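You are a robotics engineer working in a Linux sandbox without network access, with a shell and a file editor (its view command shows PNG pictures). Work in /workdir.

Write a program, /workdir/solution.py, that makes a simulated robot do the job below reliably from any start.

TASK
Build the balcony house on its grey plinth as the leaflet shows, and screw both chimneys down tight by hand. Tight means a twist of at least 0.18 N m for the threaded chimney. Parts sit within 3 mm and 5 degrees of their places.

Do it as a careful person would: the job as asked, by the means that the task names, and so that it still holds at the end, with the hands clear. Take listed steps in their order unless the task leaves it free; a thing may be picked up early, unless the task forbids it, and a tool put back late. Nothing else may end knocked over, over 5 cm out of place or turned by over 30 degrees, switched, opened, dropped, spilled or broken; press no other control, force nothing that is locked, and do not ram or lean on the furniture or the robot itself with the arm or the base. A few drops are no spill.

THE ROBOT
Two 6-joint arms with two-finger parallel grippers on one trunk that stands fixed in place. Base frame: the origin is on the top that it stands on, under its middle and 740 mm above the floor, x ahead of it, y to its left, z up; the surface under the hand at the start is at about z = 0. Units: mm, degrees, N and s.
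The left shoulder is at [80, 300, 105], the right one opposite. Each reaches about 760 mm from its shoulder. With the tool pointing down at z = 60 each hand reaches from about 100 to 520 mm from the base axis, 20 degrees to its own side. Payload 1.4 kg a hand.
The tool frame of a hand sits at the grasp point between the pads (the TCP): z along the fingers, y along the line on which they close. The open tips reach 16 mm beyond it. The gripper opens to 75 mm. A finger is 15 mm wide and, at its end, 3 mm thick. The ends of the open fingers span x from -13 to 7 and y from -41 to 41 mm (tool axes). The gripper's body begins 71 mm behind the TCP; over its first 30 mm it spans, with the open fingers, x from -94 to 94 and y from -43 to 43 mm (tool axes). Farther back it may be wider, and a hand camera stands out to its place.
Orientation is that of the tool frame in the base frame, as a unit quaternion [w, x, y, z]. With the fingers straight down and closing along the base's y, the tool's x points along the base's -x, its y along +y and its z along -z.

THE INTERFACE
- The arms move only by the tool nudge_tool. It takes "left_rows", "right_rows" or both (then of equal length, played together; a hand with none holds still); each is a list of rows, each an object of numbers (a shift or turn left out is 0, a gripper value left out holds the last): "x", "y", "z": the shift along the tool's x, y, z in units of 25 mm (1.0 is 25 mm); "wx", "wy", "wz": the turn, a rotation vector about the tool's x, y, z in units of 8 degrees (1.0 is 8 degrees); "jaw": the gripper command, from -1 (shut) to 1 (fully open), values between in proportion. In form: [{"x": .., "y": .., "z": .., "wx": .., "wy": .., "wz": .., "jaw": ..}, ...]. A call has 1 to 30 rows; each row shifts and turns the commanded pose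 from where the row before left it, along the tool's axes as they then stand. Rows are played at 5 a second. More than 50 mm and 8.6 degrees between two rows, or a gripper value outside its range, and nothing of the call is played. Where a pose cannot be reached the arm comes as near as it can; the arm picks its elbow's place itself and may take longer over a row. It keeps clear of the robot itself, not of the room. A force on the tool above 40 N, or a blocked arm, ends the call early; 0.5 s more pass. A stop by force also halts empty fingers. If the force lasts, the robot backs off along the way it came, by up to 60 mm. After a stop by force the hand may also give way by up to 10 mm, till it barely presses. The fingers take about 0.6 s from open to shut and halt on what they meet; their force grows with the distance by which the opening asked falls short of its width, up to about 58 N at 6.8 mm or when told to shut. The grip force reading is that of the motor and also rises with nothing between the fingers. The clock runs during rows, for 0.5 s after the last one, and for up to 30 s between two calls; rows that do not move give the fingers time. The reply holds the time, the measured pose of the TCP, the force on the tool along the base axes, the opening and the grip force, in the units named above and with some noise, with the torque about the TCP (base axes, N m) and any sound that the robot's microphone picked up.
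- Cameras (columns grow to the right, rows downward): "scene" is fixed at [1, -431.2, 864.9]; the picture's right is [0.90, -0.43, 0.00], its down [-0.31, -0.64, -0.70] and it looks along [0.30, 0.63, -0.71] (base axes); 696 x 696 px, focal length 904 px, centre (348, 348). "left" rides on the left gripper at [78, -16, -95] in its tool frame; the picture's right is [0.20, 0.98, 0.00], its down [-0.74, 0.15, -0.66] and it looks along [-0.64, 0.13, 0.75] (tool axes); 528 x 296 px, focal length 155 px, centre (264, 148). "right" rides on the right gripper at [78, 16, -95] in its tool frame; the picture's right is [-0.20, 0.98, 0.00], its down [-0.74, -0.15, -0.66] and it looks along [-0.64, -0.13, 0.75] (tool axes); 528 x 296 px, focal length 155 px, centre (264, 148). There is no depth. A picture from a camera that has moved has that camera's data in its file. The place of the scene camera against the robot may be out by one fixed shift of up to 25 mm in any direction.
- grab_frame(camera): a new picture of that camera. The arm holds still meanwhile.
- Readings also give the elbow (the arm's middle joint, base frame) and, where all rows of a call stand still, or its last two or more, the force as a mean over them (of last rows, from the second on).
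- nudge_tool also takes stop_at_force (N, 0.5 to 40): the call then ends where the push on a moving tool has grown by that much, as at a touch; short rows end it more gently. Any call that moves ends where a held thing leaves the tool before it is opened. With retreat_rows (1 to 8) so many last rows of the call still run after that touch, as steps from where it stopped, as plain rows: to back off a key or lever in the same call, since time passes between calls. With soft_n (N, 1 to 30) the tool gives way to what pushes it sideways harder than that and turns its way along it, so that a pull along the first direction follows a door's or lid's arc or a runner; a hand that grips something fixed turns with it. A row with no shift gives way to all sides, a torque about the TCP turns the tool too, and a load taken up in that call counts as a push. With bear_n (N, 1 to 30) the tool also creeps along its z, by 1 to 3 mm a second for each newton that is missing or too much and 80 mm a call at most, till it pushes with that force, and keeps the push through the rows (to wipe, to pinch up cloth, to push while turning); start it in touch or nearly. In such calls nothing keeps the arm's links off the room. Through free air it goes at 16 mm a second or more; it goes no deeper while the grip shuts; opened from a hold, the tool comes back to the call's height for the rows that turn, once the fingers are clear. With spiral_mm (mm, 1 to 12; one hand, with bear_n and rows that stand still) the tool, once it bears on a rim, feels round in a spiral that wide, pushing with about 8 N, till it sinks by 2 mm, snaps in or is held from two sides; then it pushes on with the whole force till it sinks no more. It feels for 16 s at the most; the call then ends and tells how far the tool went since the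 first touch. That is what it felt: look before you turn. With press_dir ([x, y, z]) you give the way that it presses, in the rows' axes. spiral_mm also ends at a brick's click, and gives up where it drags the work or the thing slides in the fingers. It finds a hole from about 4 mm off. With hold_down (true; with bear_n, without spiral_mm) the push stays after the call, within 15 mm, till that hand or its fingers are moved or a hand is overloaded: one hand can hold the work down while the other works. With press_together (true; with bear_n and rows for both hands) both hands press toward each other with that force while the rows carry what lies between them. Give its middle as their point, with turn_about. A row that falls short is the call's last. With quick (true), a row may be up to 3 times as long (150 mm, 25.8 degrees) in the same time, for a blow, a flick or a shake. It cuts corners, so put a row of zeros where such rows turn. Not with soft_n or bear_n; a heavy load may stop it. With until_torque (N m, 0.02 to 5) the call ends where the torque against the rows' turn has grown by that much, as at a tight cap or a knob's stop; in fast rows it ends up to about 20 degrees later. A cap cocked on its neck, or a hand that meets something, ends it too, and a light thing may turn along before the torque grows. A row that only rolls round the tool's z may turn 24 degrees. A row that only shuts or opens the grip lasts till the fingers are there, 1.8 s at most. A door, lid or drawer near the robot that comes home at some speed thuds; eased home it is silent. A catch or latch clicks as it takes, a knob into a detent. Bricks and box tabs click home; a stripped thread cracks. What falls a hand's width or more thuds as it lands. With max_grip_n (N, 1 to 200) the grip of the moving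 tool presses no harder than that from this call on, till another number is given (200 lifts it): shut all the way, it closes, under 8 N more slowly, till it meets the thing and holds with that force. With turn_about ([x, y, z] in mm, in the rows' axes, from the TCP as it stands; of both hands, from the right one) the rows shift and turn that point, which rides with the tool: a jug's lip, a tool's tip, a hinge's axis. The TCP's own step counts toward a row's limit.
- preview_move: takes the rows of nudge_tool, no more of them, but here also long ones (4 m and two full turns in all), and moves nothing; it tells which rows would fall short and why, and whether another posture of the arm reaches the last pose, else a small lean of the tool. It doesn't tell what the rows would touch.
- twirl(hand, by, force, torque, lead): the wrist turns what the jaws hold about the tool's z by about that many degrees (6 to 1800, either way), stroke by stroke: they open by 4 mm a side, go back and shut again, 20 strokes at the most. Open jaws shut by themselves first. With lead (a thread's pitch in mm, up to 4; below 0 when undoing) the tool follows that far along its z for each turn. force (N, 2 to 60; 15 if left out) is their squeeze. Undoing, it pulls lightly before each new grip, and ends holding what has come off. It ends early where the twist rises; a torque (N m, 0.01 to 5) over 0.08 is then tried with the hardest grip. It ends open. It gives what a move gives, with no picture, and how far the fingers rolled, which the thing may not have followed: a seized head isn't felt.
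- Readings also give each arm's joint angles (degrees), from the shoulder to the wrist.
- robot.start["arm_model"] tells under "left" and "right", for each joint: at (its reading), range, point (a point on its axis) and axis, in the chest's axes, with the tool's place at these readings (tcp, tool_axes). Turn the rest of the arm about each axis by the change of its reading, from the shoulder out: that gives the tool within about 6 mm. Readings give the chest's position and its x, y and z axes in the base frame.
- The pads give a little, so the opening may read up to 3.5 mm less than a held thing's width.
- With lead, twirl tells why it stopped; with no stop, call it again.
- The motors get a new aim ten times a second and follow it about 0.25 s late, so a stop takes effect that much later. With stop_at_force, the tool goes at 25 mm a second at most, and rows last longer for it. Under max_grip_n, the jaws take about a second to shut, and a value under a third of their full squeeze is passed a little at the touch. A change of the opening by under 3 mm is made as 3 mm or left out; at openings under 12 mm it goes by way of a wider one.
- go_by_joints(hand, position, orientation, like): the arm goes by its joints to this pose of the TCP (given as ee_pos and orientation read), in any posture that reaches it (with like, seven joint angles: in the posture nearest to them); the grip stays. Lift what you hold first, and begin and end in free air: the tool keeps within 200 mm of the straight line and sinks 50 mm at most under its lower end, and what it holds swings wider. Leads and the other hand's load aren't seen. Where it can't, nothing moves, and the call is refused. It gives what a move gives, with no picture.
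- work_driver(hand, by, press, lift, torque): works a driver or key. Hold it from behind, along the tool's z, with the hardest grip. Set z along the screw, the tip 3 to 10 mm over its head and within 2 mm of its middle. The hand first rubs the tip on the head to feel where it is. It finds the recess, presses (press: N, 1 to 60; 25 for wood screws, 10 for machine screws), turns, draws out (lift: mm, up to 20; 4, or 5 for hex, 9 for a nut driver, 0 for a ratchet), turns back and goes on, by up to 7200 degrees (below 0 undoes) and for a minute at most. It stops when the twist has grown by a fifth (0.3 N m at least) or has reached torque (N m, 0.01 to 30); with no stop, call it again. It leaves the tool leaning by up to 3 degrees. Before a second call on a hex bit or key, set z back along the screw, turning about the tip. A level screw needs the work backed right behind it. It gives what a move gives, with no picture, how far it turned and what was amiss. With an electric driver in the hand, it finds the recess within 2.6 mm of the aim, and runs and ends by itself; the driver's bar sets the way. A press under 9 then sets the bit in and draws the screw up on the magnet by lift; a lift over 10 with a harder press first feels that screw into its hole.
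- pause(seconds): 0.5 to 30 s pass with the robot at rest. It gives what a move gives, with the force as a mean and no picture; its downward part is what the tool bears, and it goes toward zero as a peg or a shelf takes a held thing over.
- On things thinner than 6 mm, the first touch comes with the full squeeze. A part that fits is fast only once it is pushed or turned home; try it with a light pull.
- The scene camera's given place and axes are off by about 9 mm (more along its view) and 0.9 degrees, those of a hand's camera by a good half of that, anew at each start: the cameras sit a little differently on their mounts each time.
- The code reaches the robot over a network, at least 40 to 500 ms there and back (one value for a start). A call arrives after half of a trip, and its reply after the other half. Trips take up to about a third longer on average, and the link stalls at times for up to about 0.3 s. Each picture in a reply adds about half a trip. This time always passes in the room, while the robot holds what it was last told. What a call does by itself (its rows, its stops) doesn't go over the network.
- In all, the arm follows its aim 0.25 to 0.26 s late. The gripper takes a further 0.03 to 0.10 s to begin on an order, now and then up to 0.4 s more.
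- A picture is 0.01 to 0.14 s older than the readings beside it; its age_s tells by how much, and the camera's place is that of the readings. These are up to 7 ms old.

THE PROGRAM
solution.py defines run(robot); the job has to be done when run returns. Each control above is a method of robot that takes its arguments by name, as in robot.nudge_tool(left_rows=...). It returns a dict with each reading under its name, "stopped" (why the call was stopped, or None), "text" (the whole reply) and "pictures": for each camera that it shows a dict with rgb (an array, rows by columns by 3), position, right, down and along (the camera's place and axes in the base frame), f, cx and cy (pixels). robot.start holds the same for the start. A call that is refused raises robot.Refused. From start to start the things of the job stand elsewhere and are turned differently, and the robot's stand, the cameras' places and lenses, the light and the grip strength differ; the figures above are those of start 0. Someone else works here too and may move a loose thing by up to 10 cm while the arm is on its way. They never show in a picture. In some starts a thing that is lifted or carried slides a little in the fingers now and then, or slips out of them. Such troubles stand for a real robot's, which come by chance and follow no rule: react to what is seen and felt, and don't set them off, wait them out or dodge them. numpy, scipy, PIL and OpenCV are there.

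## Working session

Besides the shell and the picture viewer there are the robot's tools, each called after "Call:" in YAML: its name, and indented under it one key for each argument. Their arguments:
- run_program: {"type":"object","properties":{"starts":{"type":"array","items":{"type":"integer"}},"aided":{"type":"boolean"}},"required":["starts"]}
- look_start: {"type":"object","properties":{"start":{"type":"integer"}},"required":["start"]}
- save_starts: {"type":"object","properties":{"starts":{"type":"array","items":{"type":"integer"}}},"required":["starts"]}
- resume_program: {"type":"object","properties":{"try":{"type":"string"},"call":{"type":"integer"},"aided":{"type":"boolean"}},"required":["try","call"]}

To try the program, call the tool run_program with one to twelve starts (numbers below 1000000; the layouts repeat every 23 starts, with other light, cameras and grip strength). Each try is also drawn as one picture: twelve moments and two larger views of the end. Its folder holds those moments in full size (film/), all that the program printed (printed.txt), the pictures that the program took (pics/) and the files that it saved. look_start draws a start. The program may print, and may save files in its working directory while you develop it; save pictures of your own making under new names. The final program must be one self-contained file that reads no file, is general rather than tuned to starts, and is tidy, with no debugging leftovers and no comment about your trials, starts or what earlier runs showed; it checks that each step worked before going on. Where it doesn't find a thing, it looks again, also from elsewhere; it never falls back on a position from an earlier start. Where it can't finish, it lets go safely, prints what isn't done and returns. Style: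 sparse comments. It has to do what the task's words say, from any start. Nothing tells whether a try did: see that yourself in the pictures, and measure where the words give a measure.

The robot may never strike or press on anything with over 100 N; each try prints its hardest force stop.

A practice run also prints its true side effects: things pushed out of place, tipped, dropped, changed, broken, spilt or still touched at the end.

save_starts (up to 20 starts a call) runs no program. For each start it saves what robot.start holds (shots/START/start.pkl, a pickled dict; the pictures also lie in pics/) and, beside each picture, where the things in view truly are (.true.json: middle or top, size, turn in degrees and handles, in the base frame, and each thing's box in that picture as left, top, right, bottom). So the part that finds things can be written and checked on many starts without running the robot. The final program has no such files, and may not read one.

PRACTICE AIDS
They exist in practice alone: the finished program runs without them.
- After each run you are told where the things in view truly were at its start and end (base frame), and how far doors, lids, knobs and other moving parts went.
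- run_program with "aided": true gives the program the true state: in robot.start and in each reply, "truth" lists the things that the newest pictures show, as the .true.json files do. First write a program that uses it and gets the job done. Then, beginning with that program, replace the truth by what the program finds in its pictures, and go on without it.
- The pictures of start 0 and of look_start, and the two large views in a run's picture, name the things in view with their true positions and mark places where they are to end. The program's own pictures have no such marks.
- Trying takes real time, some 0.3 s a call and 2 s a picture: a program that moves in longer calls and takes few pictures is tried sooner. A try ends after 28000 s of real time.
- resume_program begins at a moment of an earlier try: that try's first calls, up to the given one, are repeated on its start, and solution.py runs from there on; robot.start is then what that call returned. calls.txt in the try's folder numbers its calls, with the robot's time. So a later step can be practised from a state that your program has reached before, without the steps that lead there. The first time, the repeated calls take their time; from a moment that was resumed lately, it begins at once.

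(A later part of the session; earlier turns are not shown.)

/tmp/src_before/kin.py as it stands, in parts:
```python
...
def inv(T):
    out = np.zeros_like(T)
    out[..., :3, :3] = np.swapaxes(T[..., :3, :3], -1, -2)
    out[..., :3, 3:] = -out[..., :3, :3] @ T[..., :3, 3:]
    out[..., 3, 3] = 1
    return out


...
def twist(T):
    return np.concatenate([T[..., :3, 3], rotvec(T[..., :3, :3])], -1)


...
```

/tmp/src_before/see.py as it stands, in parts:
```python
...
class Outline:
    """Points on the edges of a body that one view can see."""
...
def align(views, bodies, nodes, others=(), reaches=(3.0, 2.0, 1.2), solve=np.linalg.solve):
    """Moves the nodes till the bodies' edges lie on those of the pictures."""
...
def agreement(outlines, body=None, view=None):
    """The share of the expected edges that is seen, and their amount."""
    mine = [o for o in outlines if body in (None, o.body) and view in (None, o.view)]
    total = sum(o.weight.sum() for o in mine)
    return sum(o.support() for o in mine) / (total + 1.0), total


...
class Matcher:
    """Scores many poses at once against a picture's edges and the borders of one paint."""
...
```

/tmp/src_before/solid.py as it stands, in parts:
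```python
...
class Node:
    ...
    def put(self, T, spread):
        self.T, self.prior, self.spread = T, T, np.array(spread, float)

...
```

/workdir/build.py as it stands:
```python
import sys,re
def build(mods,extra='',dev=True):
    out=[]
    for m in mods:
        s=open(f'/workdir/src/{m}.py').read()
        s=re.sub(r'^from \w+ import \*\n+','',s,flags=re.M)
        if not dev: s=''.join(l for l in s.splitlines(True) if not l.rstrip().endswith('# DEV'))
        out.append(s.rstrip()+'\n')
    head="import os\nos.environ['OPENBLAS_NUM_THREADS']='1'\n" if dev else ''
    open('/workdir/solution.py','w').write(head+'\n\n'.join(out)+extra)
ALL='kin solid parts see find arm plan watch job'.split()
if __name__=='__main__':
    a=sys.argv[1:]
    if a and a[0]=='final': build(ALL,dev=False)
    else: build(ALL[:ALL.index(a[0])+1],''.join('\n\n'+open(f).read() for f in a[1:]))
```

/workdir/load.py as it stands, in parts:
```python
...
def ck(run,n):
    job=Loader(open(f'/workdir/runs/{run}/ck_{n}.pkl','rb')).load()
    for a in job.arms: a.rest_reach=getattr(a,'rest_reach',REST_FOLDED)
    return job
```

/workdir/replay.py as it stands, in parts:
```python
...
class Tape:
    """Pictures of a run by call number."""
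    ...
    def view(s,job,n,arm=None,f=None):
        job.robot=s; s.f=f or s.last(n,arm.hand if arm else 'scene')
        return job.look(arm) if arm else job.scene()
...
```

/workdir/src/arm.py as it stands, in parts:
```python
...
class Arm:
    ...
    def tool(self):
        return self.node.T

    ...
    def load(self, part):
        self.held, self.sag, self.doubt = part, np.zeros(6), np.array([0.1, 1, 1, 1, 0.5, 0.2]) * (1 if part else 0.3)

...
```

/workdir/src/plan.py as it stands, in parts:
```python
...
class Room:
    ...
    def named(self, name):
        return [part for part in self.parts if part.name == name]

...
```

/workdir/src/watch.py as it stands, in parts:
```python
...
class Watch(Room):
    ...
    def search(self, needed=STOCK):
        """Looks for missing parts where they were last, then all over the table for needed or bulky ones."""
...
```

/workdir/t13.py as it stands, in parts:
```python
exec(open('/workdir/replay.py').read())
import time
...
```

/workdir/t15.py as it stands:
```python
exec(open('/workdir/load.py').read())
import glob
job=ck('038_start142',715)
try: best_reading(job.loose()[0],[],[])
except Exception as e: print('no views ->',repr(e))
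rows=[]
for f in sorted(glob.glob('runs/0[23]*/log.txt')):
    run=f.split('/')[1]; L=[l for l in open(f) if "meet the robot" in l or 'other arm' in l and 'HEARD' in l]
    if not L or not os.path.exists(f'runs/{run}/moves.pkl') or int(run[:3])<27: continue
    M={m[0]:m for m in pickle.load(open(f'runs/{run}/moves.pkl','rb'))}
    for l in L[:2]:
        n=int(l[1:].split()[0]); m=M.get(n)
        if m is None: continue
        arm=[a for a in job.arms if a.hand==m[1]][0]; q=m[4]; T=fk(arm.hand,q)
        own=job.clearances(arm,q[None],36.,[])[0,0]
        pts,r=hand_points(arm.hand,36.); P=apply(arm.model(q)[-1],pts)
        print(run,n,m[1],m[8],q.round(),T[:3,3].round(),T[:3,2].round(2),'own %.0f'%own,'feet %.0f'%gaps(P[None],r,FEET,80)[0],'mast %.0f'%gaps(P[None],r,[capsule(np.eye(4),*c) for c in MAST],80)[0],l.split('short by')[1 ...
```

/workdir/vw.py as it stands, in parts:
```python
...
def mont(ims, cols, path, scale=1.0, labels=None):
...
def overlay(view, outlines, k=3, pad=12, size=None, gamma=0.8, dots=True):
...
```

Call:
run_program:
  starts: [177,179,180,181,182,183,184,186,187,188,189,190]
  aided: true

```text
start 177: the program ran to its end; ended at 1268 s after 865 calls; force stops 0; side effects: none; picture: runs/042_start177/film.png
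truly, at the start (base frame, mm): house plinth middle [423.0, -189.0, 106.0], turned 11.0 degrees; ground storey middle [250.0, 163.0, 35.0], turned 5.0 degrees; balcony floor middle [195.0, 9.0, 9.0], turned -62.0 degrees; upper storey middle [581.0, 168.0, 36.0], turned -96.0 degrees; tiled roof middle [256.0, 286.0, 18.0], turned 6.0 degrees; house door middle [430.0, -405.0, 38.0], turned -90.0 degrees; balcony shutter middle [430.0, -347.0, 38.0], turned -90.0 degrees; balcony shutter middle [430.0, -463.0, 38.0], turned -90.0 degrees; baluster middle [504.0, -323.0, 20.0], turned 152.0 degrees; baluster middle [310.0, -303.0, 20.0], turned 42.0 degrees; baluster middle [278.0, -139.0, 20.0], turned 172.0 degrees; baluster middle [496.0, -470.0, 20.0], turned 22.0 degrees; handrail middle [233.0, -208.0, 6.0], turned 171.0 degrees; threaded chimney middle [206.0, -141.0, 15.0], turned -26.0 degrees; threaded chimney middle [163.0, -286.0, 15.0], turned 88.0 degrees; lacquer tin middle [490.0, 345.0, 31.0], turned -90.0 degrees
truly, at the end (base frame, mm): house plinth middle [410.0, -169.0, 106.0], turned -15.0 degrees; ground storey middle [418.0, -142.0, 55.0], turned -16.0 degrees; balcony floor middle [411.0, -164.0, 99.0], turned -16.0 degrees; upper storey middle [417.0, -142.0, 133.0], turned -16.0 degrees; tiled roof middle [417.0, -142.0, 187.0], turned -16.0 degrees; baluster middle [349.0, -185.0, 118.0], turned -84.0 degrees; handrail middle [402.0, -201.0, 135.0], turned 164.0 degrees; threaded chimney middle [374.0, -130.0, 220.0], turned -17.0 degrees; threaded chimney middle [461.0, -154.0, 220.0], turned 26.0 degrees; bus bonnet middle [222.0, -605.0, 14.0], turned -90.0 degrees; wheel set middle [225.0, -688.0, 20.0], turned -90.0 degrees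; wheel set middle [317.0, -688.0, 20.0], turned -90.0 degrees; bus roof middle [380.0, -605.0, 13.0], turned 0.0 degrees; bus bumper middle [407.0, -686.0, 7.0], turned -90.0 degrees; bus chassis middle [215.0, -880.0, 19.0], turned -90.0 degrees
Setback: the roof slipped out of the fingers
The house is built and both chimneys are tight.

start 179: the program ran to its end; ended at 1019 s after 814 calls; force stops 0; side effects: none; picture: runs/042_start179/film.png
truly, at the start (base frame, mm): house plinth middle [353.0, 82.0, 106.0], turned -71.0 degrees; ground storey middle [180.0, 473.0, 35.0], turned 131.0 degrees; balcony floor middle [313.0, 306.0, 9.0], turned 18.0 degrees; upper storey middle [513.0, 414.0, 36.0], turned 27.0 degrees; tiled roof middle [359.0, 522.0, 18.0], turned 77.0 degrees; house door middle [430.0, -105.0, 38.0], turned -90.0 degrees; balcony shutter middle [430.0, -47.0, 38.0], turned -90.0 degrees; balcony shutter middle [430.0, -163.0, 38.0], turned -90.0 degrees; baluster middle [341.0, 212.0, 20.0], turned -137.0 degrees; baluster middle [205.0, 167.0, 20.0], turned -24.0 degrees; baluster middle [243.0, 47.0, 20.0], turned 88.0 degrees; baluster middle [253.0, -158.0, 20.0], turned -77.0 degrees; handrail middle [486.0, 241.0, 6.0], turned -90.0 degrees; threaded chimney middle [198.0, 96.0, 15.0], turned 52.0 degrees; threaded chimney middle [148.0, 85.0, 15.0], turned 82.0 degrees; bus roof middle [380.0, -305.0, 13.0], turned 0.0 degrees
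truly, at the end (base frame, mm): house plinth middle [354.0, 82.0, 106.0], turned -71.0 degrees; ground storey middle [381.0, 91.0, 55.0], turned -71.0 degrees; balcony floor middle [358.0, 85.0, 99.0], turned -72.0 degrees; upper storey middle [379.0, 90.0, 133.0], turned -71.0 degrees; tiled roof middle [379.0, 91.0, 187.0], turned -71.0 degrees; house door middle [366.0, 86.0, 57.0], turned -71.0 degrees; balcony shutter middle [355.0, 114.0, 133.0], turned -71.0 degrees; balcony shutter middle [374.0, 57.0, 133.0], turned -71.0 degrees; baluster middle [306.0, 124.0, 118.0], turned -137.0 degrees; baluster middle [328.0, 57.0, 118.0], turned -81.0 degrees; baluster middle [317.0, 90.0, 118.0], turned 86.0 degrees; baluster middle [340.0, 22.0, 118.0], turned -67.0 degrees; handrail middle [322.0, 74.0, 135.0], turned -72.0 degrees; threaded chimney middle [366.0, 134.0, 220.0], turned 19.0 degrees; threaded chimney middle [394.0, 49.0, 220.0], turned 153.0 degrees; lacquer tin middle [490.0, 645.0, 31.0], turned -90.0 degrees
The house is built and both chimneys are tight.

start 180: the program ran to its end; ended at 1313 s after 890 calls; force stops 0; side effects: none; picture: runs/042_start180/film.png
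truly, at the start (base frame, mm): house plinth middle [445.0, -217.0, 106.0], turned -108.0 degrees; ground storey middle [273.0, 269.0, 35.0], turned 137.0 degrees; balcony floor middle [266.0, -21.0, 9.0], turned -97.0 degrees; upper storey middle [479.0, -11.0, 36.0], turned 70.0 degrees; tiled roof middle [525.0, 189.0, 18.0], turned 152.0 degrees; house door middle [430.0, -405.0, 38.0], turned -90.0 degrees; balcony shutter middle [430.0, -347.0, 38.0], turned -90.0 degrees; balcony shutter middle [430.0, -463.0, 38.0], turned -90.0 degrees; baluster middle [224.0, -509.0, 20.0], turned -92.0 degrees; baluster middle [308.0, -326.0, 20.0], turned 136.0 degrees; baluster middle [394.0, -520.0, 20.0], turned 128.0 degrees; baluster middle [512.0, -397.0, 20.0], turned 162.0 degrees; handrail middle [374.0, 3.0, 6.0], turned -84.0 degrees; threaded chimney middle [276.0, -185.0, 15.0], turned 98.0 degrees; threaded chimney middle [242.0, -371.0, 15.0], turned -32.0 degrees; bus bonnet middle [222.0, -605.0, 14.0], turned -90.0 degrees
truly, at the end (base frame, mm): house plinth middle [421.0, -195.0, 106.0], turned -129.0 degrees; ground storey middle [443.0, -212.0, 55.0], turned -129.0 degrees; balcony floor middle [424.0, -198.0, 99.0], turned -129.0 degrees; upper storey middle [442.0, -211.0, 133.0], turned -129.0 degrees; tiled roof middle [442.0, -211.0, 187.0], turned 51.0 degrees; house door middle [431.0, -204.0, 57.0], turned -129.0 degrees; balcony shutter middle [448.0, -178.0, 133.0], turned -129.0 degrees; balcony shutter middle [412.0, -225.0, 133.0], turned -129.0 degrees; baluster middle [361.0, -216.0, 118.0], turned -168.0 degrees; baluster middle [430.0, -133.0, 118.0], turned 142.0 degrees; baluster middle [384.0, -189.0, 118.0], turned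 37.0 degrees; baluster middle [407.0, -160.0, 118.0], turned -154.0 degrees; handrail middle [396.0, -175.0, 135.0], turned -129.0 degrees; threaded chimney middle [471.0, -177.0, 220.0], turned 104.0 degrees; threaded chimney middle [414.0, -247.0, 220.0], turned -93.0 degrees; bus bonnet middle [222.0, -605.0, 14.0], turned -90.0 degrees
Setback: the upper storey is not to be found
The house is built and both chimneys are tight.

start 181: the program ran to its end; ended at 1078 s after 751 calls; force stops 0; side effects: none; picture: runs/042_start181/film.png
truly, at the start (base frame, mm): house plinth middle [402.0, 219.0, 106.0], turned -93.0 degrees; ground storey middle [279.0, 659.0, 35.0], turned -66.0 degrees; balcony floor middle [216.0, 393.0, 9.0], turned 98.0 degrees; upper storey middle [418.0, 444.0, 36.0], turned 27.0 degrees; tiled roof middle [531.0, 576.0, 18.0], turned 3.0 degrees; house door middle [430.0, -5.0, 38.0], turned -90.0 degrees; balcony shutter middle [430.0, 53.0, 38.0], turned -90.0 degrees; balcony shutter middle [430.0, -63.0, 38.0], turned -90.0 degrees; baluster middle [273.0, 182.0, 20.0], turned -117.0 degrees; baluster middle [235.0, 161.0, 20.0], turned -60.0 degrees; baluster middle [272.0, 75.0, 20.0], turned 136.0 degrees; baluster middle [502.0, -38.0, 20.0], turned 71.0 degrees; handrail middle [500.0, 222.0, 6.0], turned 82.0 degrees; threaded chimney middle [297.0, 266.0, 15.0], turned -108.0 degrees; threaded chimney middle [248.0, 20.0, 15.0], turned 105.0 degrees; bus bumper middle [407.0, -286.0, 7.0], turned -90.0 degrees
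truly, at the end (base frame, mm): house plinth middle [396.0, 200.0, 106.0], turned -57.0 degrees; ground storey middle [419.0, 215.0, 55.0], turned -57.0 degrees; balcony floor middle [401.0, 204.0, 99.0], turned -57.0 degrees; upper storey middle [420.0, 215.0, 133.0], turned -57.0 degrees; tiled roof middle [420.0, 215.0, 187.0], turned -56.0 degrees; house door middle [406.0, 207.0, 57.0], turned -57.0 degrees; balcony shutter middle [390.0, 231.0, 133.0], turned -57.0 degrees; balcony shutter middle [423.0, 182.0, 133.0], turned -57.0 degrees; baluster middle [340.0, 229.0, 118.0], turned -161.0 degrees; baluster middle [360.0, 199.0, 118.0], turned -50.0 degrees; baluster middle [379.0, 169.0, 118.0], turned 133.0 degrees; baluster middle [400.0, 139.0, 118.0], turned 69.0 degrees; handrail middle [369.0, 183.0, 135.0], turned -57.0 degrees; threaded chimney middle [395.0, 253.0, 220.0], turned -92.0 degrees; threaded chimney middle [444.0, 178.0, 220.0], turned 80.0 degrees; wheel set middle [317.0, -288.0, 20.0], turned -90.0 degrees
The house is built and both chimneys are tight.

start 182: the program ran to its end; ended at 1104 s after 796 calls; force stops 0; side effects: none; picture: runs/042_start182/film.png
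truly, at the start (base frame, mm): house plinth middle [413.0, 201.0, 106.0], turned -176.0 degrees; ground storey middle [199.0, 516.0, 35.0], turned 80.0 degrees; balcony floor middle [376.0, 398.0, 9.0], turned -87.0 degrees; upper storey middle [547.0, 550.0, 36.0], turned 112.0 degrees; tiled roof middle [391.0, 596.0, 18.0], turned 111.0 degrees; house door middle [430.0, -5.0, 38.0], turned -90.0 degrees; balcony shutter middle [430.0, 53.0, 38.0], turned -90.0 degrees; balcony shutter middle [430.0, -63.0, 38.0], turned -90.0 degrees; baluster middle [293.0, 12.0, 20.0], turned -14.0 degrees; baluster middle [482.0, 82.0, 20.0], turned 43.0 degrees; baluster middle [349.0, -130.0, 20.0], turned -22.0 degrees; baluster middle [455.0, -109.0, 20.0], turned -92.0 degrees; handrail middle [169.0, 228.0, 6.0], turned 86.0 degrees; threaded chimney middle [289.0, 289.0, 15.0], turned -142.0 degrees; threaded chimney middle [245.0, 195.0, 15.0], turned -22.0 degrees; bus bumper middle [407.0, -286.0, 7.0], turned -90.0 degrees
truly, at the end (base frame, mm): house plinth middle [389.0, 205.0, 106.0], turned -162.0 degrees; ground storey middle [397.0, 178.0, 55.0], turned -162.0 degrees; balcony floor middle [390.0, 199.0, 99.0], turned -163.0 degrees; upper storey middle [396.0, 179.0, 133.0], turned -162.0 degrees; tiled roof middle [396.0, 178.0, 187.0], turned 18.0 degrees; house door middle [391.0, 193.0, 57.0], turned -162.0 degrees; balcony shutter middle [420.0, 203.0, 133.0], turned -162.0 degrees; balcony shutter middle [362.0, 184.0, 133.0], turned -162.0 degrees; baluster middle [396.0, 241.0, 118.0], turned -109.0 degrees; baluster middle [430.0, 252.0, 118.0], turned 50.0 degrees; baluster middle [328.0, 219.0, 118.0], turned 58.0 degrees; baluster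 middle [362.0, 230.0, 118.0], turned -38.0 degrees; handrail middle [379.0, 236.0, 135.0], turned -163.0 degrees; threaded chimney middle [440.0, 191.0, 220.0], turned -120.0 degrees; threaded chimney middle [355.0, 164.0, 220.0], turned -80.0 degrees; wheel set middle [317.0, -288.0, 20.0], turned -90.0 degrees
The house is built and both chimneys are tight.

start 183: the program ran to its end; ended at 1050 s after 798 calls; force stops 0; side effects: none; picture: runs/042_start183/film.png
truly, at the start (base frame, mm): house plinth middle [425.0, 123.0, 106.0], turned 16.0 degrees; ground storey middle [89.0, 445.0, 35.0], turned 130.0 degrees; balcony floor middle [314.0, 325.0, 9.0], turned -86.0 degrees; upper storey middle [426.0, 319.0, 36.0], turned -107.0 degrees; tiled roof middle [368.0, 531.0, 18.0], turned -90.0 degrees; house door middle [430.0, -105.0, 38.0], turned -90.0 degrees; balcony shutter middle [430.0, -47.0, 38.0], turned -90.0 degrees; balcony shutter middle [430.0, -163.0, 38.0], turned -90.0 degrees; baluster middle [309.0, -164.0, 20.0], turned 96.0 degrees; baluster middle [275.0, 69.0, 20.0], turned -6.0 degrees; baluster middle [492.0, -78.0, 20.0], turned -165.0 degrees; baluster middle [513.0, -145.0, 20.0], turned -69.0 degrees; handrail middle [453.0, -2.0, 6.0], turned -7.0 degrees; threaded chimney middle [216.0, 144.0, 15.0], turned 125.0 degrees; threaded chimney middle [285.0, 206.0, 15.0], turned 13.0 degrees; bus roof middle [380.0, -305.0, 13.0], turned 0.0 degrees
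truly, at the end (base frame, mm): house plinth middle [427.0, 139.0, 106.0], turned -61.0 degrees; ground storey middle [451.0, 152.0, 55.0], turned -62.0 degrees; balcony floor middle [431.0, 142.0, 99.0], turned -61.0 degrees; upper storey middle [451.0, 152.0, 133.0], turned -61.0 degrees; tiled roof middle [452.0, 152.0, 187.0], turned 119.0 degrees; house door middle [438.0, 145.0, 57.0], turned -62.0 degrees; balcony shutter middle [423.0, 171.0, 133.0], turned -61.0 degrees; balcony shutter middle [452.0, 119.0, 133.0], turned -61.0 degrees; baluster middle [425.0, 77.0, 118.0], turned 116.0 degrees; baluster middle [373.0, 171.0, 118.0], turned 158.0 degrees; baluster middle [390.0, 140.0, 118.0], turned -173.0 degrees; baluster middle [407.0, 108.0, 118.0], turned -87.0 degrees; handrail middle [399.0, 124.0, 135.0], turned -61.0 degrees; threaded chimney middle [473.0, 113.0, 220.0], turned 75.0 degrees; threaded chimney middle [429.0, 191.0, 220.0], turned -57.0 degrees; bus chassis middle [215.0, -580.0, 19.0], turned -90.0 degrees
The house is built and both chimneys are tight.

start 184: the program ran to its end; ended at 1054 s after 850 calls; force stops 0; side effects: none; picture: runs/042_start184/film.png
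truly, at the start (base frame, mm): house plinth middle [428.0, 203.0, 106.0], turned 176.0 degrees; ground storey middle [123.0, 483.0, 35.0], turned 105.0 degrees; balcony floor middle [238.0, 409.0, 9.0], turned -92.0 degrees; upper storey middle [452.0, 362.0, 36.0], turned -54.0 degrees; tiled roof middle [484.0, 558.0, 18.0], turned -113.0 degrees; house door middle [430.0, -5.0, 38.0], turned -90.0 degrees; balcony shutter middle [430.0, 53.0, 38.0], turned -90.0 degrees; balcony shutter middle [430.0, -63.0, 38.0], turned -90.0 degrees; baluster middle [303.0, 235.0, 20.0], turned -113.0 degrees; baluster middle [239.0, 127.0, 20.0], turned -104.0 degrees; baluster middle [501.0, 4.0, 20.0], turned 94.0 degrees; baluster middle [465.0, 81.0, 20.0], turned -96.0 degrees; handrail middle [160.0, 680.0, 6.0], turned -125.0 degrees; threaded chimney middle [216.0, 249.0, 15.0], turned 14.0 degrees; threaded chimney middle [298.0, 35.0, 15.0], turned -2.0 degrees; bus bumper middle [407.0, -286.0, 7.0], turned -90.0 degrees
truly, at the end (base frame, mm): house plinth middle [419.0, 181.0, 106.0], turned -165.0 degrees; ground storey middle [427.0, 154.0, 55.0], turned -165.0 degrees; balcony floor middle [421.0, 175.0, 99.0], turned -166.0 degrees; upper storey middle [427.0, 154.0, 133.0], turned -165.0 degrees; tiled roof middle [426.0, 153.0, 187.0], turned -165.0 degrees; house door middle [423.0, 168.0, 57.0], turned -165.0 degrees; balcony shutter middle [452.0, 176.0, 133.0], turned -165.0 degrees; balcony shutter middle [394.0, 162.0, 133.0], turned -165.0 degrees; baluster middle [429.0, 216.0, 118.0], turned -89.0 degrees; baluster middle [394.0, 207.0, 118.0], turned 78.0 degrees; baluster middle [360.0, 198.0, 118.0], turned 137.0 degrees; baluster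 middle [464.0, 225.0, 118.0], turned -105.0 degrees; handrail middle [412.0, 212.0, 135.0], turned -166.0 degrees; threaded chimney middle [383.0, 142.0, 220.0], turned -77.0 degrees; threaded chimney middle [470.0, 166.0, 220.0], turned -16.0 degrees; bus chassis middle [215.0, -480.0, 19.0], turned -90.0 degrees
The house is built and both chimneys are tight.

start 186: the program ran to its end; ended at 1375 s after 830 calls; force stops 0; side effects: none; picture: runs/042_start186/film.png
truly, at the start (base frame, mm): house plinth middle [363.0, 122.0, 106.0], turned -91.0 degrees; ground storey middle [254.0, 496.0, 35.0], turned -111.0 degrees; balcony floor middle [210.0, 302.0, 9.0], turned 161.0 degrees; upper storey middle [617.0, 406.0, 36.0], turned -43.0 degrees; tiled roof middle [409.0, 497.0, 18.0], turned -71.0 degrees; house door middle [430.0, -105.0, 38.0], turned -90.0 degrees; balcony shutter middle [430.0, -47.0, 38.0], turned -90.0 degrees; balcony shutter middle [430.0, -163.0, 38.0], turned -90.0 degrees; baluster middle [510.0, 141.0, 20.0], turned 120.0 degrees; baluster middle [378.0, 294.0, 20.0], turned 1.0 degrees; baluster middle [379.0, 11.0, 20.0], turned 159.0 degrees; baluster middle [318.0, 11.0, 20.0], turned -10.0 degrees; handrail middle [467.0, 245.0, 6.0], turned -98.0 degrees; threaded chimney middle [225.0, 13.0, 15.0], turned 13.0 degrees; threaded chimney middle [216.0, 85.0, 15.0], turned -97.0 degrees; bus roof middle [380.0, -305.0, 13.0], turned 0.0 degrees
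truly, at the end (base frame, mm): house plinth middle [374.0, 135.0, 106.0], turned -67.0 degrees; ground storey middle [398.0, 145.0, 55.0], turned -67.0 degrees; balcony floor middle [379.0, 137.0, 99.0], turned -67.0 degrees; upper storey middle [400.0, 146.0, 133.0], turned -67.0 degrees; tiled roof middle [400.0, 146.0, 187.0], turned 113.0 degrees; house door middle [384.0, 140.0, 57.0], turned -67.0 degrees; balcony shutter middle [374.0, 167.0, 133.0], turned -67.0 degrees; balcony shutter middle [398.0, 112.0, 133.0], turned -68.0 degrees; baluster middle [365.0, 73.0, 118.0], turned 127.0 degrees; baluster middle [323.0, 173.0, 118.0], turned -167.0 degrees; baluster middle [351.0, 106.0, 118.0], turned 160.0 degrees; baluster middle [337.0, 140.0, 118.0], turned -3.0 degrees; handrail middle [344.0, 123.0, 135.0], turned 113.0 degrees; threaded chimney middle [417.0, 104.0, 220.0], turned 63.0 degrees; threaded chimney middle [382.0, 187.0, 220.0], turned -106.0 degrees; bus chassis middle [215.0, -580.0, 19.0], turned -90.0 degrees
The house is built and both chimneys are tight.

start 187: the program ran to its end; ended at 970 s after 587 calls; force stops 0; side effects: none; picture: runs/042_start187/film.png
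truly, at the start (base frame, mm): house plinth middle [365.0, -190.0, 106.0], turned 2.0 degrees; ground storey middle [171.0, 199.0, 35.0], turned 72.0 degrees; balcony floor middle [268.0, 33.0, 9.0], turned 18.0 degrees; upper storey middle [479.0, 11.0, 36.0], turned -97.0 degrees; tiled roof middle [373.0, 252.0, 18.0], turned -73.0 degrees; house door middle [430.0, -405.0, 38.0], turned -90.0 degrees; balcony shutter middle [430.0, -347.0, 38.0], turned -90.0 degrees; balcony shutter middle [430.0, -463.0, 38.0], turned -90.0 degrees; baluster middle [299.0, -288.0, 20.0], turned -50.0 degrees; baluster middle [314.0, -343.0, 20.0], turned 97.0 degrees; baluster middle [509.0, -256.0, 20.0], turned 107.0 degrees; baluster middle [534.0, -494.0, 20.0], turned 97.0 degrees; handrail middle [418.0, -13.0, 6.0], turned -90.0 degrees; threaded chimney middle [170.0, -194.0, 15.0], turned -61.0 degrees; threaded chimney middle [221.0, -168.0, 15.0], turned -138.0 degrees; lacquer tin middle [490.0, 345.0, 31.0], turned -90.0 degrees
truly, at the end (base frame, mm): house plinth middle [382.0, -176.0, 106.0], turned -11.0 degrees; ground storey middle [387.0, -149.0, 55.0], turned -11.0 degrees; balcony floor middle [382.0, -172.0, 99.0], turned -11.0 degrees; upper storey middle [388.0, -150.0, 133.0], turned -10.0 degrees; tiled roof middle [373.0, 252.0, 18.0], turned -73.0 degrees; balcony shutter middle [356.0, -158.0, 134.0], turned -10.0 degrees; balcony shutter middle [415.0, -169.0, 134.0], turned -10.0 degrees; baluster middle [321.0, -198.0, 118.0], turned -116.0 degrees; baluster middle [357.0, -205.0, 118.0], turned -40.0 degrees; baluster middle [392.0, -212.0, 118.0], turned 109.0 degrees; baluster middle [428.0, -218.0, 118.0], turned 122.0 degrees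; handrail middle [375.0, -208.0, 136.0], turned 169.0 degrees; threaded chimney middle [170.0, -194.0, 15.0], turned -61.0 degrees; threaded chimney middle [221.0, -168.0, 15.0], turned -138.0 degrees; bus bonnet middle [222.0, -605.0, 14.0], turned -90.0 degrees; wheel set middle [225.0, -688.0, 20.0], turned -90.0 degrees
Setback: a part has been moved
Setback: a part has been moved
Setback: a part has been moved
Setback: a part has been moved
Setback: a part has been moved
Setback: a part has been moved
Setback: a part has been moved
Setback: a part has been moved
Setback: a part has been moved
Setback: a part has been moved
Setback: a part has been moved
Setback: a part has been moved
Setback: a part has been moved
Not done: roof not fitted, chimney not fitted, chimney not fitted

start 188: the program ran to its end; ended at 1398 s after 845 calls; force stops 0; side effects: none; picture: runs/042_start188/film.png
truly, at the start (base frame, mm): house plinth middle [412.0, -196.0, 106.0], turned -105.0 degrees; ground storey middle [182.0, 181.0, 35.0], turned 90.0 degrees; balcony floor middle [296.0, 1.0, 9.0], turned -93.0 degrees; upper storey middle [470.0, 23.0, 36.0], turned -88.0 degrees; tiled roof middle [364.0, 216.0, 18.0], turned -112.0 degrees; house door middle [430.0, -405.0, 38.0], turned -90.0 degrees; balcony shutter middle [430.0, -347.0, 38.0], turned -90.0 degrees; balcony shutter middle [430.0, -463.0, 38.0], turned -90.0 degrees; baluster middle [277.0, -355.0, 20.0], turned 152.0 degrees; baluster middle [258.0, -182.0, 20.0], turned 43.0 degrees; baluster middle [319.0, -390.0, 6.0], turned -90.0 degrees; baluster middle [228.0, -251.0, 20.0], turned 45.0 degrees; handrail middle [416.0, 24.0, 6.0], turned 88.0 degrees; threaded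 chimney middle [161.0, -108.0, 15.0], turned 101.0 degrees; threaded chimney middle [218.0, -349.0, 15.0], turned -124.0 degrees; lacquer tin middle [490.0, 345.0, 31.0], turned -90.0 degrees
truly, at the end (base frame, mm): house plinth middle [388.0, -190.0, 106.0], turned -126.0 degrees; ground storey middle [411.0, -207.0, 55.0], turned -126.0 degrees; balcony floor middle [393.0, -194.0, 99.0], turned -125.0 degrees; upper storey middle [410.0, -206.0, 133.0], turned -126.0 degrees; tiled roof middle [410.0, -206.0, 187.0], turned -126.0 degrees; house door middle [399.0, -199.0, 57.0], turned -126.0 degrees; balcony shutter middle [415.0, -173.0, 133.0], turned -126.0 degrees; balcony shutter middle [380.0, -222.0, 133.0], turned -126.0 degrees; baluster middle [351.0, -186.0, 118.0], turned 49.0 degrees; baluster middle [393.0, -128.0, 118.0], turned 22.0 degrees; baluster middle [331.0, -216.0, 118.0], turned 9.0 degrees; baluster middle [372.0, -156.0, 118.0], turned 102.0 degrees; handrail middle [362.0, -171.0, 135.0], turned 54.0 degrees; threaded chimney middle [437.0, -170.0, 220.0], turned 58.0 degrees; threaded chimney middle [384.0, -243.0, 220.0], turned -85.0 degrees; bus bonnet middle [222.0, -605.0, 14.0], turned -90.0 degrees
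Setback: a part has been moved
The house is built and both chimneys are tight.

start 189: the program ran to its end; ended at 1301 s after 755 calls; force stops 0; side effects: none; picture: runs/042_start189/film.png
truly, at the start (base frame, mm): house plinth middle [399.0, 206.0, 106.0], turned -90.0 degrees; ground storey middle [177.0, 405.0, 35.0], turned 67.0 degrees; balcony floor middle [348.0, 408.0, 9.0], turned 168.0 degrees; upper storey middle [291.0, 575.0, 36.0], turned 108.0 degrees; tiled roof middle [400.0, 605.0, 18.0], turned -90.0 degrees; house door middle [430.0, -5.0, 38.0], turned -90.0 degrees; balcony shutter middle [430.0, 53.0, 38.0], turned -90.0 degrees; balcony shutter middle [430.0, -63.0, 38.0], turned -90.0 degrees; baluster middle [478.0, 345.0, 20.0], turned -97.0 degrees; baluster middle [485.0, 85.0, 20.0], turned 100.0 degrees; baluster middle [251.0, 52.0, 20.0], turned 115.0 degrees; baluster middle [268.0, 171.0, 20.0], turned 40.0 degrees; handrail middle [504.0, 606.0, 6.0], turned -92.0 degrees; threaded chimney middle [181.0, 117.0, 15.0], turned 76.0 degrees; threaded chimney middle [292.0, 95.0, 15.0], turned 17.0 degrees; bus bumper middle [407.0, -286.0, 7.0], turned -90.0 degrees
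truly, at the end (base frame, mm): house plinth middle [397.0, 214.0, 106.0], turned -57.0 degrees; ground storey middle [421.0, 229.0, 55.0], turned -57.0 degrees; balcony floor middle [401.0, 218.0, 99.0], turned -57.0 degrees; upper storey middle [420.0, 230.0, 133.0], turned -57.0 degrees; tiled roof middle [420.0, 230.0, 187.0], turned 123.0 degrees; house door middle [408.0, 221.0, 57.0], turned -57.0 degrees; balcony shutter middle [391.0, 247.0, 133.0], turned -57.0 degrees; balcony shutter middle [423.0, 197.0, 133.0], turned -57.0 degrees; baluster middle [398.0, 152.0, 118.0], turned -137.0 degrees; baluster middle [360.0, 213.0, 118.0], turned 67.0 degrees; baluster middle [379.0, 183.0, 118.0], turned 117.0 degrees; baluster middle [340.0, 243.0, 118.0], turned 46.0 degrees; handrail middle [370.0, 198.0, 135.0], turned 122.0 degrees; threaded chimney middle [445.0, 192.0, 220.0], turned 167.0 degrees; threaded chimney middle [396.0, 267.0, 220.0], turned 36.0 degrees
The house is built and both chimneys are tight.

start 190: the program ran to its end; ended at 1329 s after 903 calls; force stops 0; side effects: none; picture: runs/042_start190/film.png
truly, at the start (base frame, mm): house plinth middle [408.0, 184.0, 106.0], turned -88.0 degrees; ground storey middle [156.0, 621.0, 35.0], turned -44.0 degrees; balcony floor middle [297.0, 469.0, 9.0], turned -96.0 degrees; upper storey middle [487.0, 542.0, 36.0], turned -100.0 degrees; tiled roof middle [343.0, 670.0, 18.0], turned 114.0 degrees; house door middle [430.0, -5.0, 38.0], turned -90.0 degrees; balcony shutter middle [430.0, 53.0, 38.0], turned -90.0 degrees; balcony shutter middle [430.0, -63.0, 38.0], turned -90.0 degrees; baluster middle [172.0, 196.0, 20.0], turned -152.0 degrees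; baluster middle [204.0, 169.0, 20.0], turned -171.0 degrees; baluster middle [508.0, 54.0, 20.0], turned -107.0 degrees; baluster middle [502.0, 111.0, 20.0], turned -91.0 degrees; handrail middle [473.0, 361.0, 6.0], turned -69.0 degrees; threaded chimney middle [257.0, 317.0, 15.0], turned -136.0 degrees; threaded chimney middle [313.0, 99.0, 15.0], turned -3.0 degrees; bus bumper middle [407.0, -286.0, 7.0], turned -90.0 degrees
truly, at the end (base frame, mm): house plinth middle [395.0, 216.0, 106.0], turned -54.0 degrees; ground storey middle [418.0, 233.0, 55.0], turned -54.0 degrees; balcony floor middle [399.0, 219.0, 99.0], turned -54.0 degrees; upper storey middle [417.0, 234.0, 133.0], turned -54.0 degrees; tiled roof middle [417.0, 234.0, 187.0], turned -54.0 degrees; house door middle [405.0, 224.0, 57.0], turned -54.0 degrees; balcony shutter middle [387.0, 249.0, 133.0], turned -55.0 degrees; balcony shutter middle [422.0, 200.0, 133.0], turned -54.0 degrees; baluster middle [400.0, 153.0, 118.0], turned 172.0 degrees; baluster middle [336.0, 240.0, 118.0], turned 114.0 degrees; baluster middle [379.0, 183.0, 118.0], turned -124.0 degrees; baluster middle [358.0, 212.0, 118.0], turned -146.0 degrees; handrail middle [368.0, 196.0, 135.0], turned -54.0 degrees; threaded chimney middle [391.0, 269.0, 220.0], turned 128.0 degrees; threaded chimney middle [444.0, 197.0, 220.0], turned 31.0 degrees; bus chassis middle [215.0, -480.0, 19.0], turned -90.0 degrees
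Setback: the upper storey could not be reached
The house is built and both chimneys are tight.
```

```bash
cd /workdir; n=$(grep -n "SETBACK" runs/042_start187/log.txt | head -1 | cut -d: -f1); tail -n +$((n-6)) runs/042_start187/log.txt | grep -v "vs truth\|^    " | head -36 | cut -c1-170; echo ======164; grep -B4 "SETBACK" runs/038_start164/log.txt | grep -v "vs truth\|^    " | cut -c1-150 | head -20
```

```text
[459 635s cpu61] house [-0.07 -1.11 -0.13 -0.12  0.04  0.06] [0.75] [array([  0.77, 331.75]), array([  0.71, 148.38])]
[459 635s cpu62] gauge handrail [-0.13  0.27  0.54 -0.31  0.05 -0.45] 0.73 [(0.32, -2.9), (0.15, -0.1), (0.72, 0.5), (0.73, 0.5)] [  0.71   0.94 170.49]
[459 635s cpu62]    TRUE rel [-0.13 -0.28  0.52] -180.0 tilt 0 est [-0.12  0.31  0.54]  plinth [382.0, -176.0, 106.0] -11.0
[459 635s cpu62] one hole [-2.43, -1.87]
[459 635s cpu62] LEG roof right final pinch [-22.   0.  32.] lean 56.0 [ 0.   20.51  0.    0.  ]
[462 645s cpu63] refind roof [ 8.89 -6.9   0.37  0.18 -0.16 -0.32] [0.26 0.45] [ 0.49  0.9  89.71]
[463 645s cpu63] SETBACK a part has been moved
[470 659s cpu65] house [-0.26  0.4   0.06  0.2  -0.15 -0.13] [0.73 0.73 0.73 0.73] [array([  0.61, 384.18]), array([  0.77, 377.35]), array([  0.86, 222.02])]
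[470 659s cpu65] LEG roof left [248.97 155.56] pinch [ 0.   0.  29.4] lean 0.0 [ 1.   30.62  0.    0.  ]
[473 670s cpu66] refind roof [-10.     7.07  -0.09   0.1    0.18   0.22] [0.25 0.81] [  0.85   0.98 128.44]
[474 670s cpu66] SETBACK a part has been moved
[480 686s cpu68] house [-0.43 -0.14 -0.33 -0.54  0.26  0.35] [0.69 0.69 0.69 0.69] [array([  0.66, 471.12]), array([  0.58, 429.59]), array([  0.78, 686.36])]
[480 686s cpu68] LEG roof right final pinch [-22.   0.  32.] lean 56.0 [ 0.   22.22  0.    0.  ]
[483 698s cpu68] refind roof [ 3.77 -8.72  0.09  0.05 -0.14  0.6 ] [0.25 0.35] [  0.39   0.97 102.89]
[484 698s cpu68] SETBACK a part has been moved
[490 715s cpu71] house [ 0.26  0.93 -0.16  0.41 -0.15 -0.17] [0.67 0.66 0.67 0.67] [array([  0.45, 367.9 ]), array([  0.73, 504.18]), array([  0.81, 324.27])]
[490 715s cpu71] LEG roof left [319.37  58.28] pinch [ 0.   0.  29.4] lean 7.0 [ 1.  30.6  0.   0. ]
[493 727s cpu72] refind roof [-1.93  9.31 -0.19 -0.07  0.04 -0.72] [0.25 0.86] [  0.9    0.99 128.68]
[494 727s cpu72] SETBACK a part has been moved
[502 749s cpu74] house [ 2.34 -0.16 -0.1  -0.14  0.14 -0.23] [0.67 0.67 0.68 0.68] [array([  0.4 , 263.24]), array([  0.67, 375.02]), array([  0.78, 655.65])]
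[502 749s cpu74] LEG roof right final pinch [-22.   0.  32.] lean 56.0 [ 0.   23.55  0.    0.  ]
[504 758s cpu75] refind roof [-0.11 -8.    0.35  0.04 -0.29  0.39] [0.29 0.47] [ 0.51  0.93 90.56]
[505 758s cpu75] SETBACK a part has been moved
[512 776s cpu75] house [-2.26 -1.19  0.17 -0.02 -0.18  0.19] [0.76] [array([  0.72, 397.99]), array([  0.8 , 253.72]), array([ 0.8, 85.5])]
[512 776s cpu75] LEG roof left [239.18  40.1 ] pinch [ 0.  0. 32.] lean 7.0 [ 1.   31.81  0.    0.  ]
[515 786s cpu76] refind roof [-1.49  7.17 -0.28 -0.01  0.43 -0.21] [0.33 0.83] [  0.87   1.   147.5 ]
[516 786s cpu76] SETBACK a part has been moved
[522 801s cpu78] house [-0.19  1.12 -0.31  0.08  0.09 -0.03] [0.75 0.75 0.75 0.75] [array([  0.76, 303.42]), array([  0.66, 330.55]), array([  0.79, 650.13])]
[522 801s cpu78] LEG roof right final pinch [-22.   0.  32.] lean 56.0 [ 0.   24.36  0.    0.  ]
[525 809s cpu78] refind roof [10.88 -8.6   0.08 -0.06 -0.2  -0.55] [0.22 0.42] [ 0.46  0.87 88.14]
[526 809s cpu78] SETBACK a part has been moved
[531 821s cpu79] house [-0.22 -0.    0.69  0.1   0.05  0.05] [0.77] [array([  0.75, 509.79]), array([  0.74, 431.67]), array([  0.81, 525.27])]
[531 821s cpu79] LEG roof left [212.52  62.65] pinch [ 0.   0.  29.4] lean 7.0 [ 1.  31.3  0.   0. ]
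[535 830s cpu79] refind roof [-10.93   8.78  -0.04   0.06   0.12   0.53] [0.21 0.81] [  0.85   0.99 125.61]
[536 830s cpu79] SETBACK a part has been moved
[542 846s cpu82] house [ 1.06  0.07  0.71  0.01 -0.42 -0.06] [0.67 0.67 0.67 0.67] [array([  0.65, 587.09]), array([  0.56, 434.2 ]), array([  0.77, 668.87])]
======164
[450 598s cpu58] one hole [-2.36, -1.89]
[450 598s cpu59] LEG roof right final pinch [-22.   0.  32.] lean 56.0 [ 0.   20.84  0.    0.  ]
[453 608s cpu59] refind roof [ 2.93 -6.87  0.53  0.17 -0.39  0.09] [0.25 0.42] [ 0.46  0.95 91.16]
[454 608s cpu59] stock roof [368.96 256.19  18.45] 0.31 [  0.31   0.89 325.92] [154.6, 730.6]
[454 608s cpu59] SETBACK a part has been moved
--
[460 622s cpu62] house [ 0.2   0.41  0.72  0.15  0.05 -0.05] [0.76 0.76 0.76 0.76] [array([  0.66, 325.21]), array([  0.79, 533.66]), array([  0.79, 4
[460 622s cpu62] LEG roof left [184.14  93.37] pinch [ 0.   0.  29.4] lean 7.0 [ 1.   30.75  0.    0.  ]
[464 634s cpu62] refind roof [-4.61  7.3  -0.25  0.08  0.29 -0.11] [0.21 0.8 ] [  0.84   0.99 134.39]
[465 634s cpu63] SETBACK a part has been moved
--
[472 654s cpu66] house [-0.79 -0.12  0.81 -0.3  -0.1   0.2 ] [0.67 0.68 0.67 0.66] [array([  0.75, 513.42]), array([  0.43, 398.29]), array([  0.82, 3
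[472 654s cpu66] LEG roof right final pinch [-22.   0.  32.] lean 56.0 [ 0.   23.62  0.    0.  ]
[475 665s cpu66] refind roof [ 3.24 -6.86  0.32 -0.05 -0.29  0.04] [0.2  0.49] [ 0.53  0.96 90.32]
[476 665s cpu66] stock roof [368.96 254.74  18.48] 0.32 [  0.32   0.91 311.14] [154.6, 730.6]
[476 665s cpu66] SETBACK a part has been moved
[481 677s cpu69] house [ 0.82 -0.41 -0.75  0.    0.02 -0.22] [0.7 0.7 0.7 0.7] [array([  0.45, 282.23]), array([  0.76, 546.89]), array([  0.79, 450.1
[481 677s cpu69] LEG roof left [195.54 121.84] pinch [ 0.   0.  29.4] lean 0.0 [ 1.   32.16  0.    0.  ]
[484 689s cpu69] refind roof [-1.04  7.58 -0.37  0.    0.31 -0.14] [0.2  0.84] [  0.88   0.98 126.53]
[485 689s cpu69] SETBACK a part has been moved
```

```bash
cd /workdir && echo ===180; grep -n "first sight\|reviewed\|hunted\|upper\|SETBACK" runs/042_start180/log.txt | grep -v "vs truth" | cut -c1-170 | head -16; echo ===190; grep -B6 "SETBACK" runs/042_start190/log.txt | cut -c1-190
```

```text
===180
19:     reading upper storey [array([11.67,  0.65]), array([7.12, 0.3 ]), array([15.2 ,  0.84]), array([7.12, 0.32])]
21:     hunt upper storey [463.33 -33.96  36.  ] 2 0.84
46:[8 13s cpu5] first sight 18 ['door rack']
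86:     reading upper storey [array([12.78,  0.58]), array([7.69, 0.26]), array([15.39,  0.69]), array([8.09, 0.28])]
88:[42 78s cpu17] unsure upper storey [479.52 -12.09  36.25]
89:     reading upper storey [array([13.75,  0.55]), array([9.02, 0.27]), array([15.97,  0.64]), array([8.87, 0.28])]
91:[49 112s cpu19] unsure upper storey [479.52 -12.09  36.25]
92:     reading upper storey [array([15.76,  0.52]), array([10.13,  0.27]), array([16.85,  0.61]), array([9.66, 0.28])]
94:[54 124s cpu20] unsure upper storey [479.52 -12.09  36.25]
95:     reading upper storey [array([17.77,  0.54]), array([11.53,  0.29]), array([19.03,  0.63]), array([10.93,  0.3 ])]
107:[58 133s cpu23] reviewed 16 18 ['door rack']
111:[58 133s cpu23] hunted []
218:[210 359s cpu34] LEG upper storey right [173.55  76.59] pinch [-60.     1.65  55.  ] lean 21.0 [ 4.  48.4  0.   0. ]
219:[212 363s cpu34] refind upper storey [-0.41  0.61 -0.1   0.29 -0.03  0.14] [0.8  0.76] [  0.8    0.82 125.16]
220:[214 364s cpu34] refind upper storey [-0.04  0.08  0.09 -0.   -0.03 -0.01] [0.75] [  0.75   0.72 102.9 ]
225:[220 369s cpu35] hold upper storey [-1.12  1.17 -2.58 -0.03 -0.26  0.01] [2.77] [array([ 0.75, 78.83])]
===190
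[285 441s cpu32] lower -2.5 [2.19 0.84 3.46] [ 0.27 -0.93 -0.01] [ 0.  -0.9  0.4]
[289 445s cpu32] refind upper storey [ 2.4   0.84  0.11 -0.01 -0.02 -0.19] [0.88 0.84] [  0.88   0.96 159.03]
[289 445s cpu32] LEG upper storey left final pinch [-15.   0.  54.] lean 56.0 [ 0.   16.17  0.    0.  ]
[291 449s cpu32] refind upper storey [ 0.96  1.13 -0.2  -0.04 -0.1   0.22] [0.85 0.81] [  0.85   0.84 150.4 ]
[293 451s cpu32] refind upper storey [ 0.23 -0.14  0.04  0.06 -0.03 -0.08] [0.9] [  0.9    0.65 158.18]
[295 453s cpu33] HEARD left hand out of reach, approached as far as the arm can: row 2 (row 2: the arm would meet the robot's body; short by 6.0 mm and 0.0 degrees)
[295 453s cpu33] SETBACK the upper storey could not be reached
```

```bash
cd /workdir && grep -n "balks" src/*.py | cut -c1-160; grep -n "def follow" -A24 src/arm.py | grep -v DEV; grep -B9 -A8 "SETBACK" runs/042_start180/log.txt | grep -v "vs truth" | cut -c1-170; python t15.py | tail -1; ls runs/042_start187 | grep -i "s_04[67]"; cat > t16.py <<'E'
exec(open('/workdir/replay.py').read())
run='042_start187'; job=ck(run,459); t=Tape(run)
M={m[0]:m for m in pickle.load(open(f'runs/{run}/moves.pkl','rb'))}
arm=[a for a in job.arms if a.hand=='right'][0]
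for n in (460,461):
    if n in M: print(n,'wanted',M[n][3],'q',M[n][4],'aim',M[n][5],'force',M[n][7]); arm.q=M[n][4]
arm.width=34
v=t.view(job,462,arm); print(arm.q,arm.tool[:3,3])
roof=job.named('roof')[0]; O1=[Outline(v,roof,job.parts)]; a=overlay(v,O1,size=(700,450))
node=v.node; node.put(node.T,(10,10,10,2,2,2)); Matcher(v).search([roof],node,np.array((5,5,5,1,1,1)),job.parts,count=2000)
O=align([v],[roof],[node],job.parts); print(agreement(O),twist(inv(node.prior)@node.T),(node.T-node.prior)[:3,3])
mont([a,overlay(v,O,size=(700,450))],2,'v/m.jpg')
E
python t16.py
```

```text
src/arm.py:29:        self.swing, self.q, self.held, self.other, self.balks = 0.0, None, None, None, []
src/arm.py:118:        self.balks.append(goal)
src/plan.py:323:                        + sum(9 * (abs(q - balk).max(1) < 10) for balk in arm.balks))
121:    def follow(self, path, opening=None):
122-        """Plays a path through free air, where a miss at its end shows that the aim is out of step."""
123-        if self.play(path, opening) or abs(in_range(path[-1]) - path[-1]).max() > 6:
124-            self.balk(path[-1])
125-        end = in_range(path[-1])
126-        distance, angle = apart(*fk(self.hand, np.array([self.q, end])))
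127-        astray = abs(self.q - end).max() > 6
128-        if astray or not self.held and (distance > 13 or angle > 2.8):
130-            self.aim = self.aim + self.q - end
131-        if astray:
132-            self.balk(end)
133-
134-    @staticmethod
135-    def jaw_value(opening):
136-        return float(np.clip(2 * opening / FULLY_OPEN - 1, -1, 1))
137-
138-    def jaws(self, opening):
139-        self.send([{"jaw": self.jaw_value(opening)}])
140-
141-    def load(self, part):
142-        self.held, self.sag, self.doubt = part, np.zeros(6), np.array([0.1, 1, 1, 1, 0.5, 0.2]) * (1 if part else 0.3)
143-
144-    def ease(self):
145-        self.play([self.q], slack=0)
     still moving [0.71 0.32]
     hold try 0 0.75 78.83 [-0.47  1.17 -0.83 -0.03 -0.26  0.01]
[220 369s cpu35] hold upper storey [-1.12  1.17 -2.58 -0.03 -0.26  0.01] [2.77] [array([ 0.75, 78.83])]
     hold try 0 0.77 104.48 [ 0.11  0.31 -0.07  0.49 -0.09 -0.18]
[222 374s cpu35] hold upper storey [-1.01  1.48 -2.65  0.45 -0.34 -0.17] [3.11] [array([  0.77, 104.48])]
[226 378s cpu35] lower -2.5 [1.41 0.48 3.48] [-0.07  0.31 -0.51] [ 1.3 -0.3  2.7]
[230 382s cpu35] refind upper storey [ 1.23 -1.57  0.04  0.04 -0.07 -0.57] [0.79 0.76] [  0.8    0.79 135.71]
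     still moving [0.61 0.21]
     reading upper storey [array([0.25, 0.01]), array([0.44, 0.02]), array([0.29, 0.01]), array([0.25, 0.01]), array([0.26, 0.01]), array([0.33, 0.01]), array([0.25, 0.01
[238 401s cpu36] SETBACK the upper storey is not to be found
[247 425s cpu37] house [ 0.39 -0.8   0.3   0.01 -0.04 -0.23] [0.74] [array([  0.73, 257.32]), array([  0.75, 264.36]), array([  0.74, 407.19])]
     still moving [0.78 0.36]
     reading upper storey [array([3.66, 0.24]), array([3.4 , 0.22]), array([10.51,  0.7 ]), array([3.82, 0.25])]
     hunt upper storey [160.62 -49.35  36.  ] 1 0.7
     reading upper storey [array([3.67, 0.24]), array([3.48, 0.23]), array([10.52,  0.7 ]), array([3.81, 0.25])]
[260 448s cpu38] unsure upper storey [166.86 -20.59  36.23]
     reading upper storey [array([5.89, 0.22]), array([5.16, 0.24]), array([15.26,  0.61]), array([5.08, 0.26])]
038_start142 725 right None [ 76. -34. 156.  27. 116.  33.] [ 160. -115.   28.] [ 0.54  0.35 -0.76] own 12 feet 23 mast 80  3.0 mm 
460 wanted [ 51.38  56.6   34.16  43.66  46.24 -41.44] q [ 46.27  42.47  36.02  47.23  51.96 -36.13] aim [ 51.62  57.09  33.52  43.31  45.86 -41.86] force [-1.5 -2.7 -1.5]
461 wanted [ 51.38  56.6   34.16  43.66  46.24 -41.44] q [ 51.29  55.68  35.11  42.68  46.16 -41.22] aim [ 51.62  57.09  33.52  43.31  45.86 -41.86] force [-1.7 -0.4 -1. ]
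[ 51.22  55.85  34.75  42.85  46.01 -41.3 ] [372.51 224.06 123.08]
(0.7569005874024198, 91.36385398917525) [ 5.3  -3.37  1.24  0.65 -0.79  0.38] [-5.94  0.59 -2.31]
```

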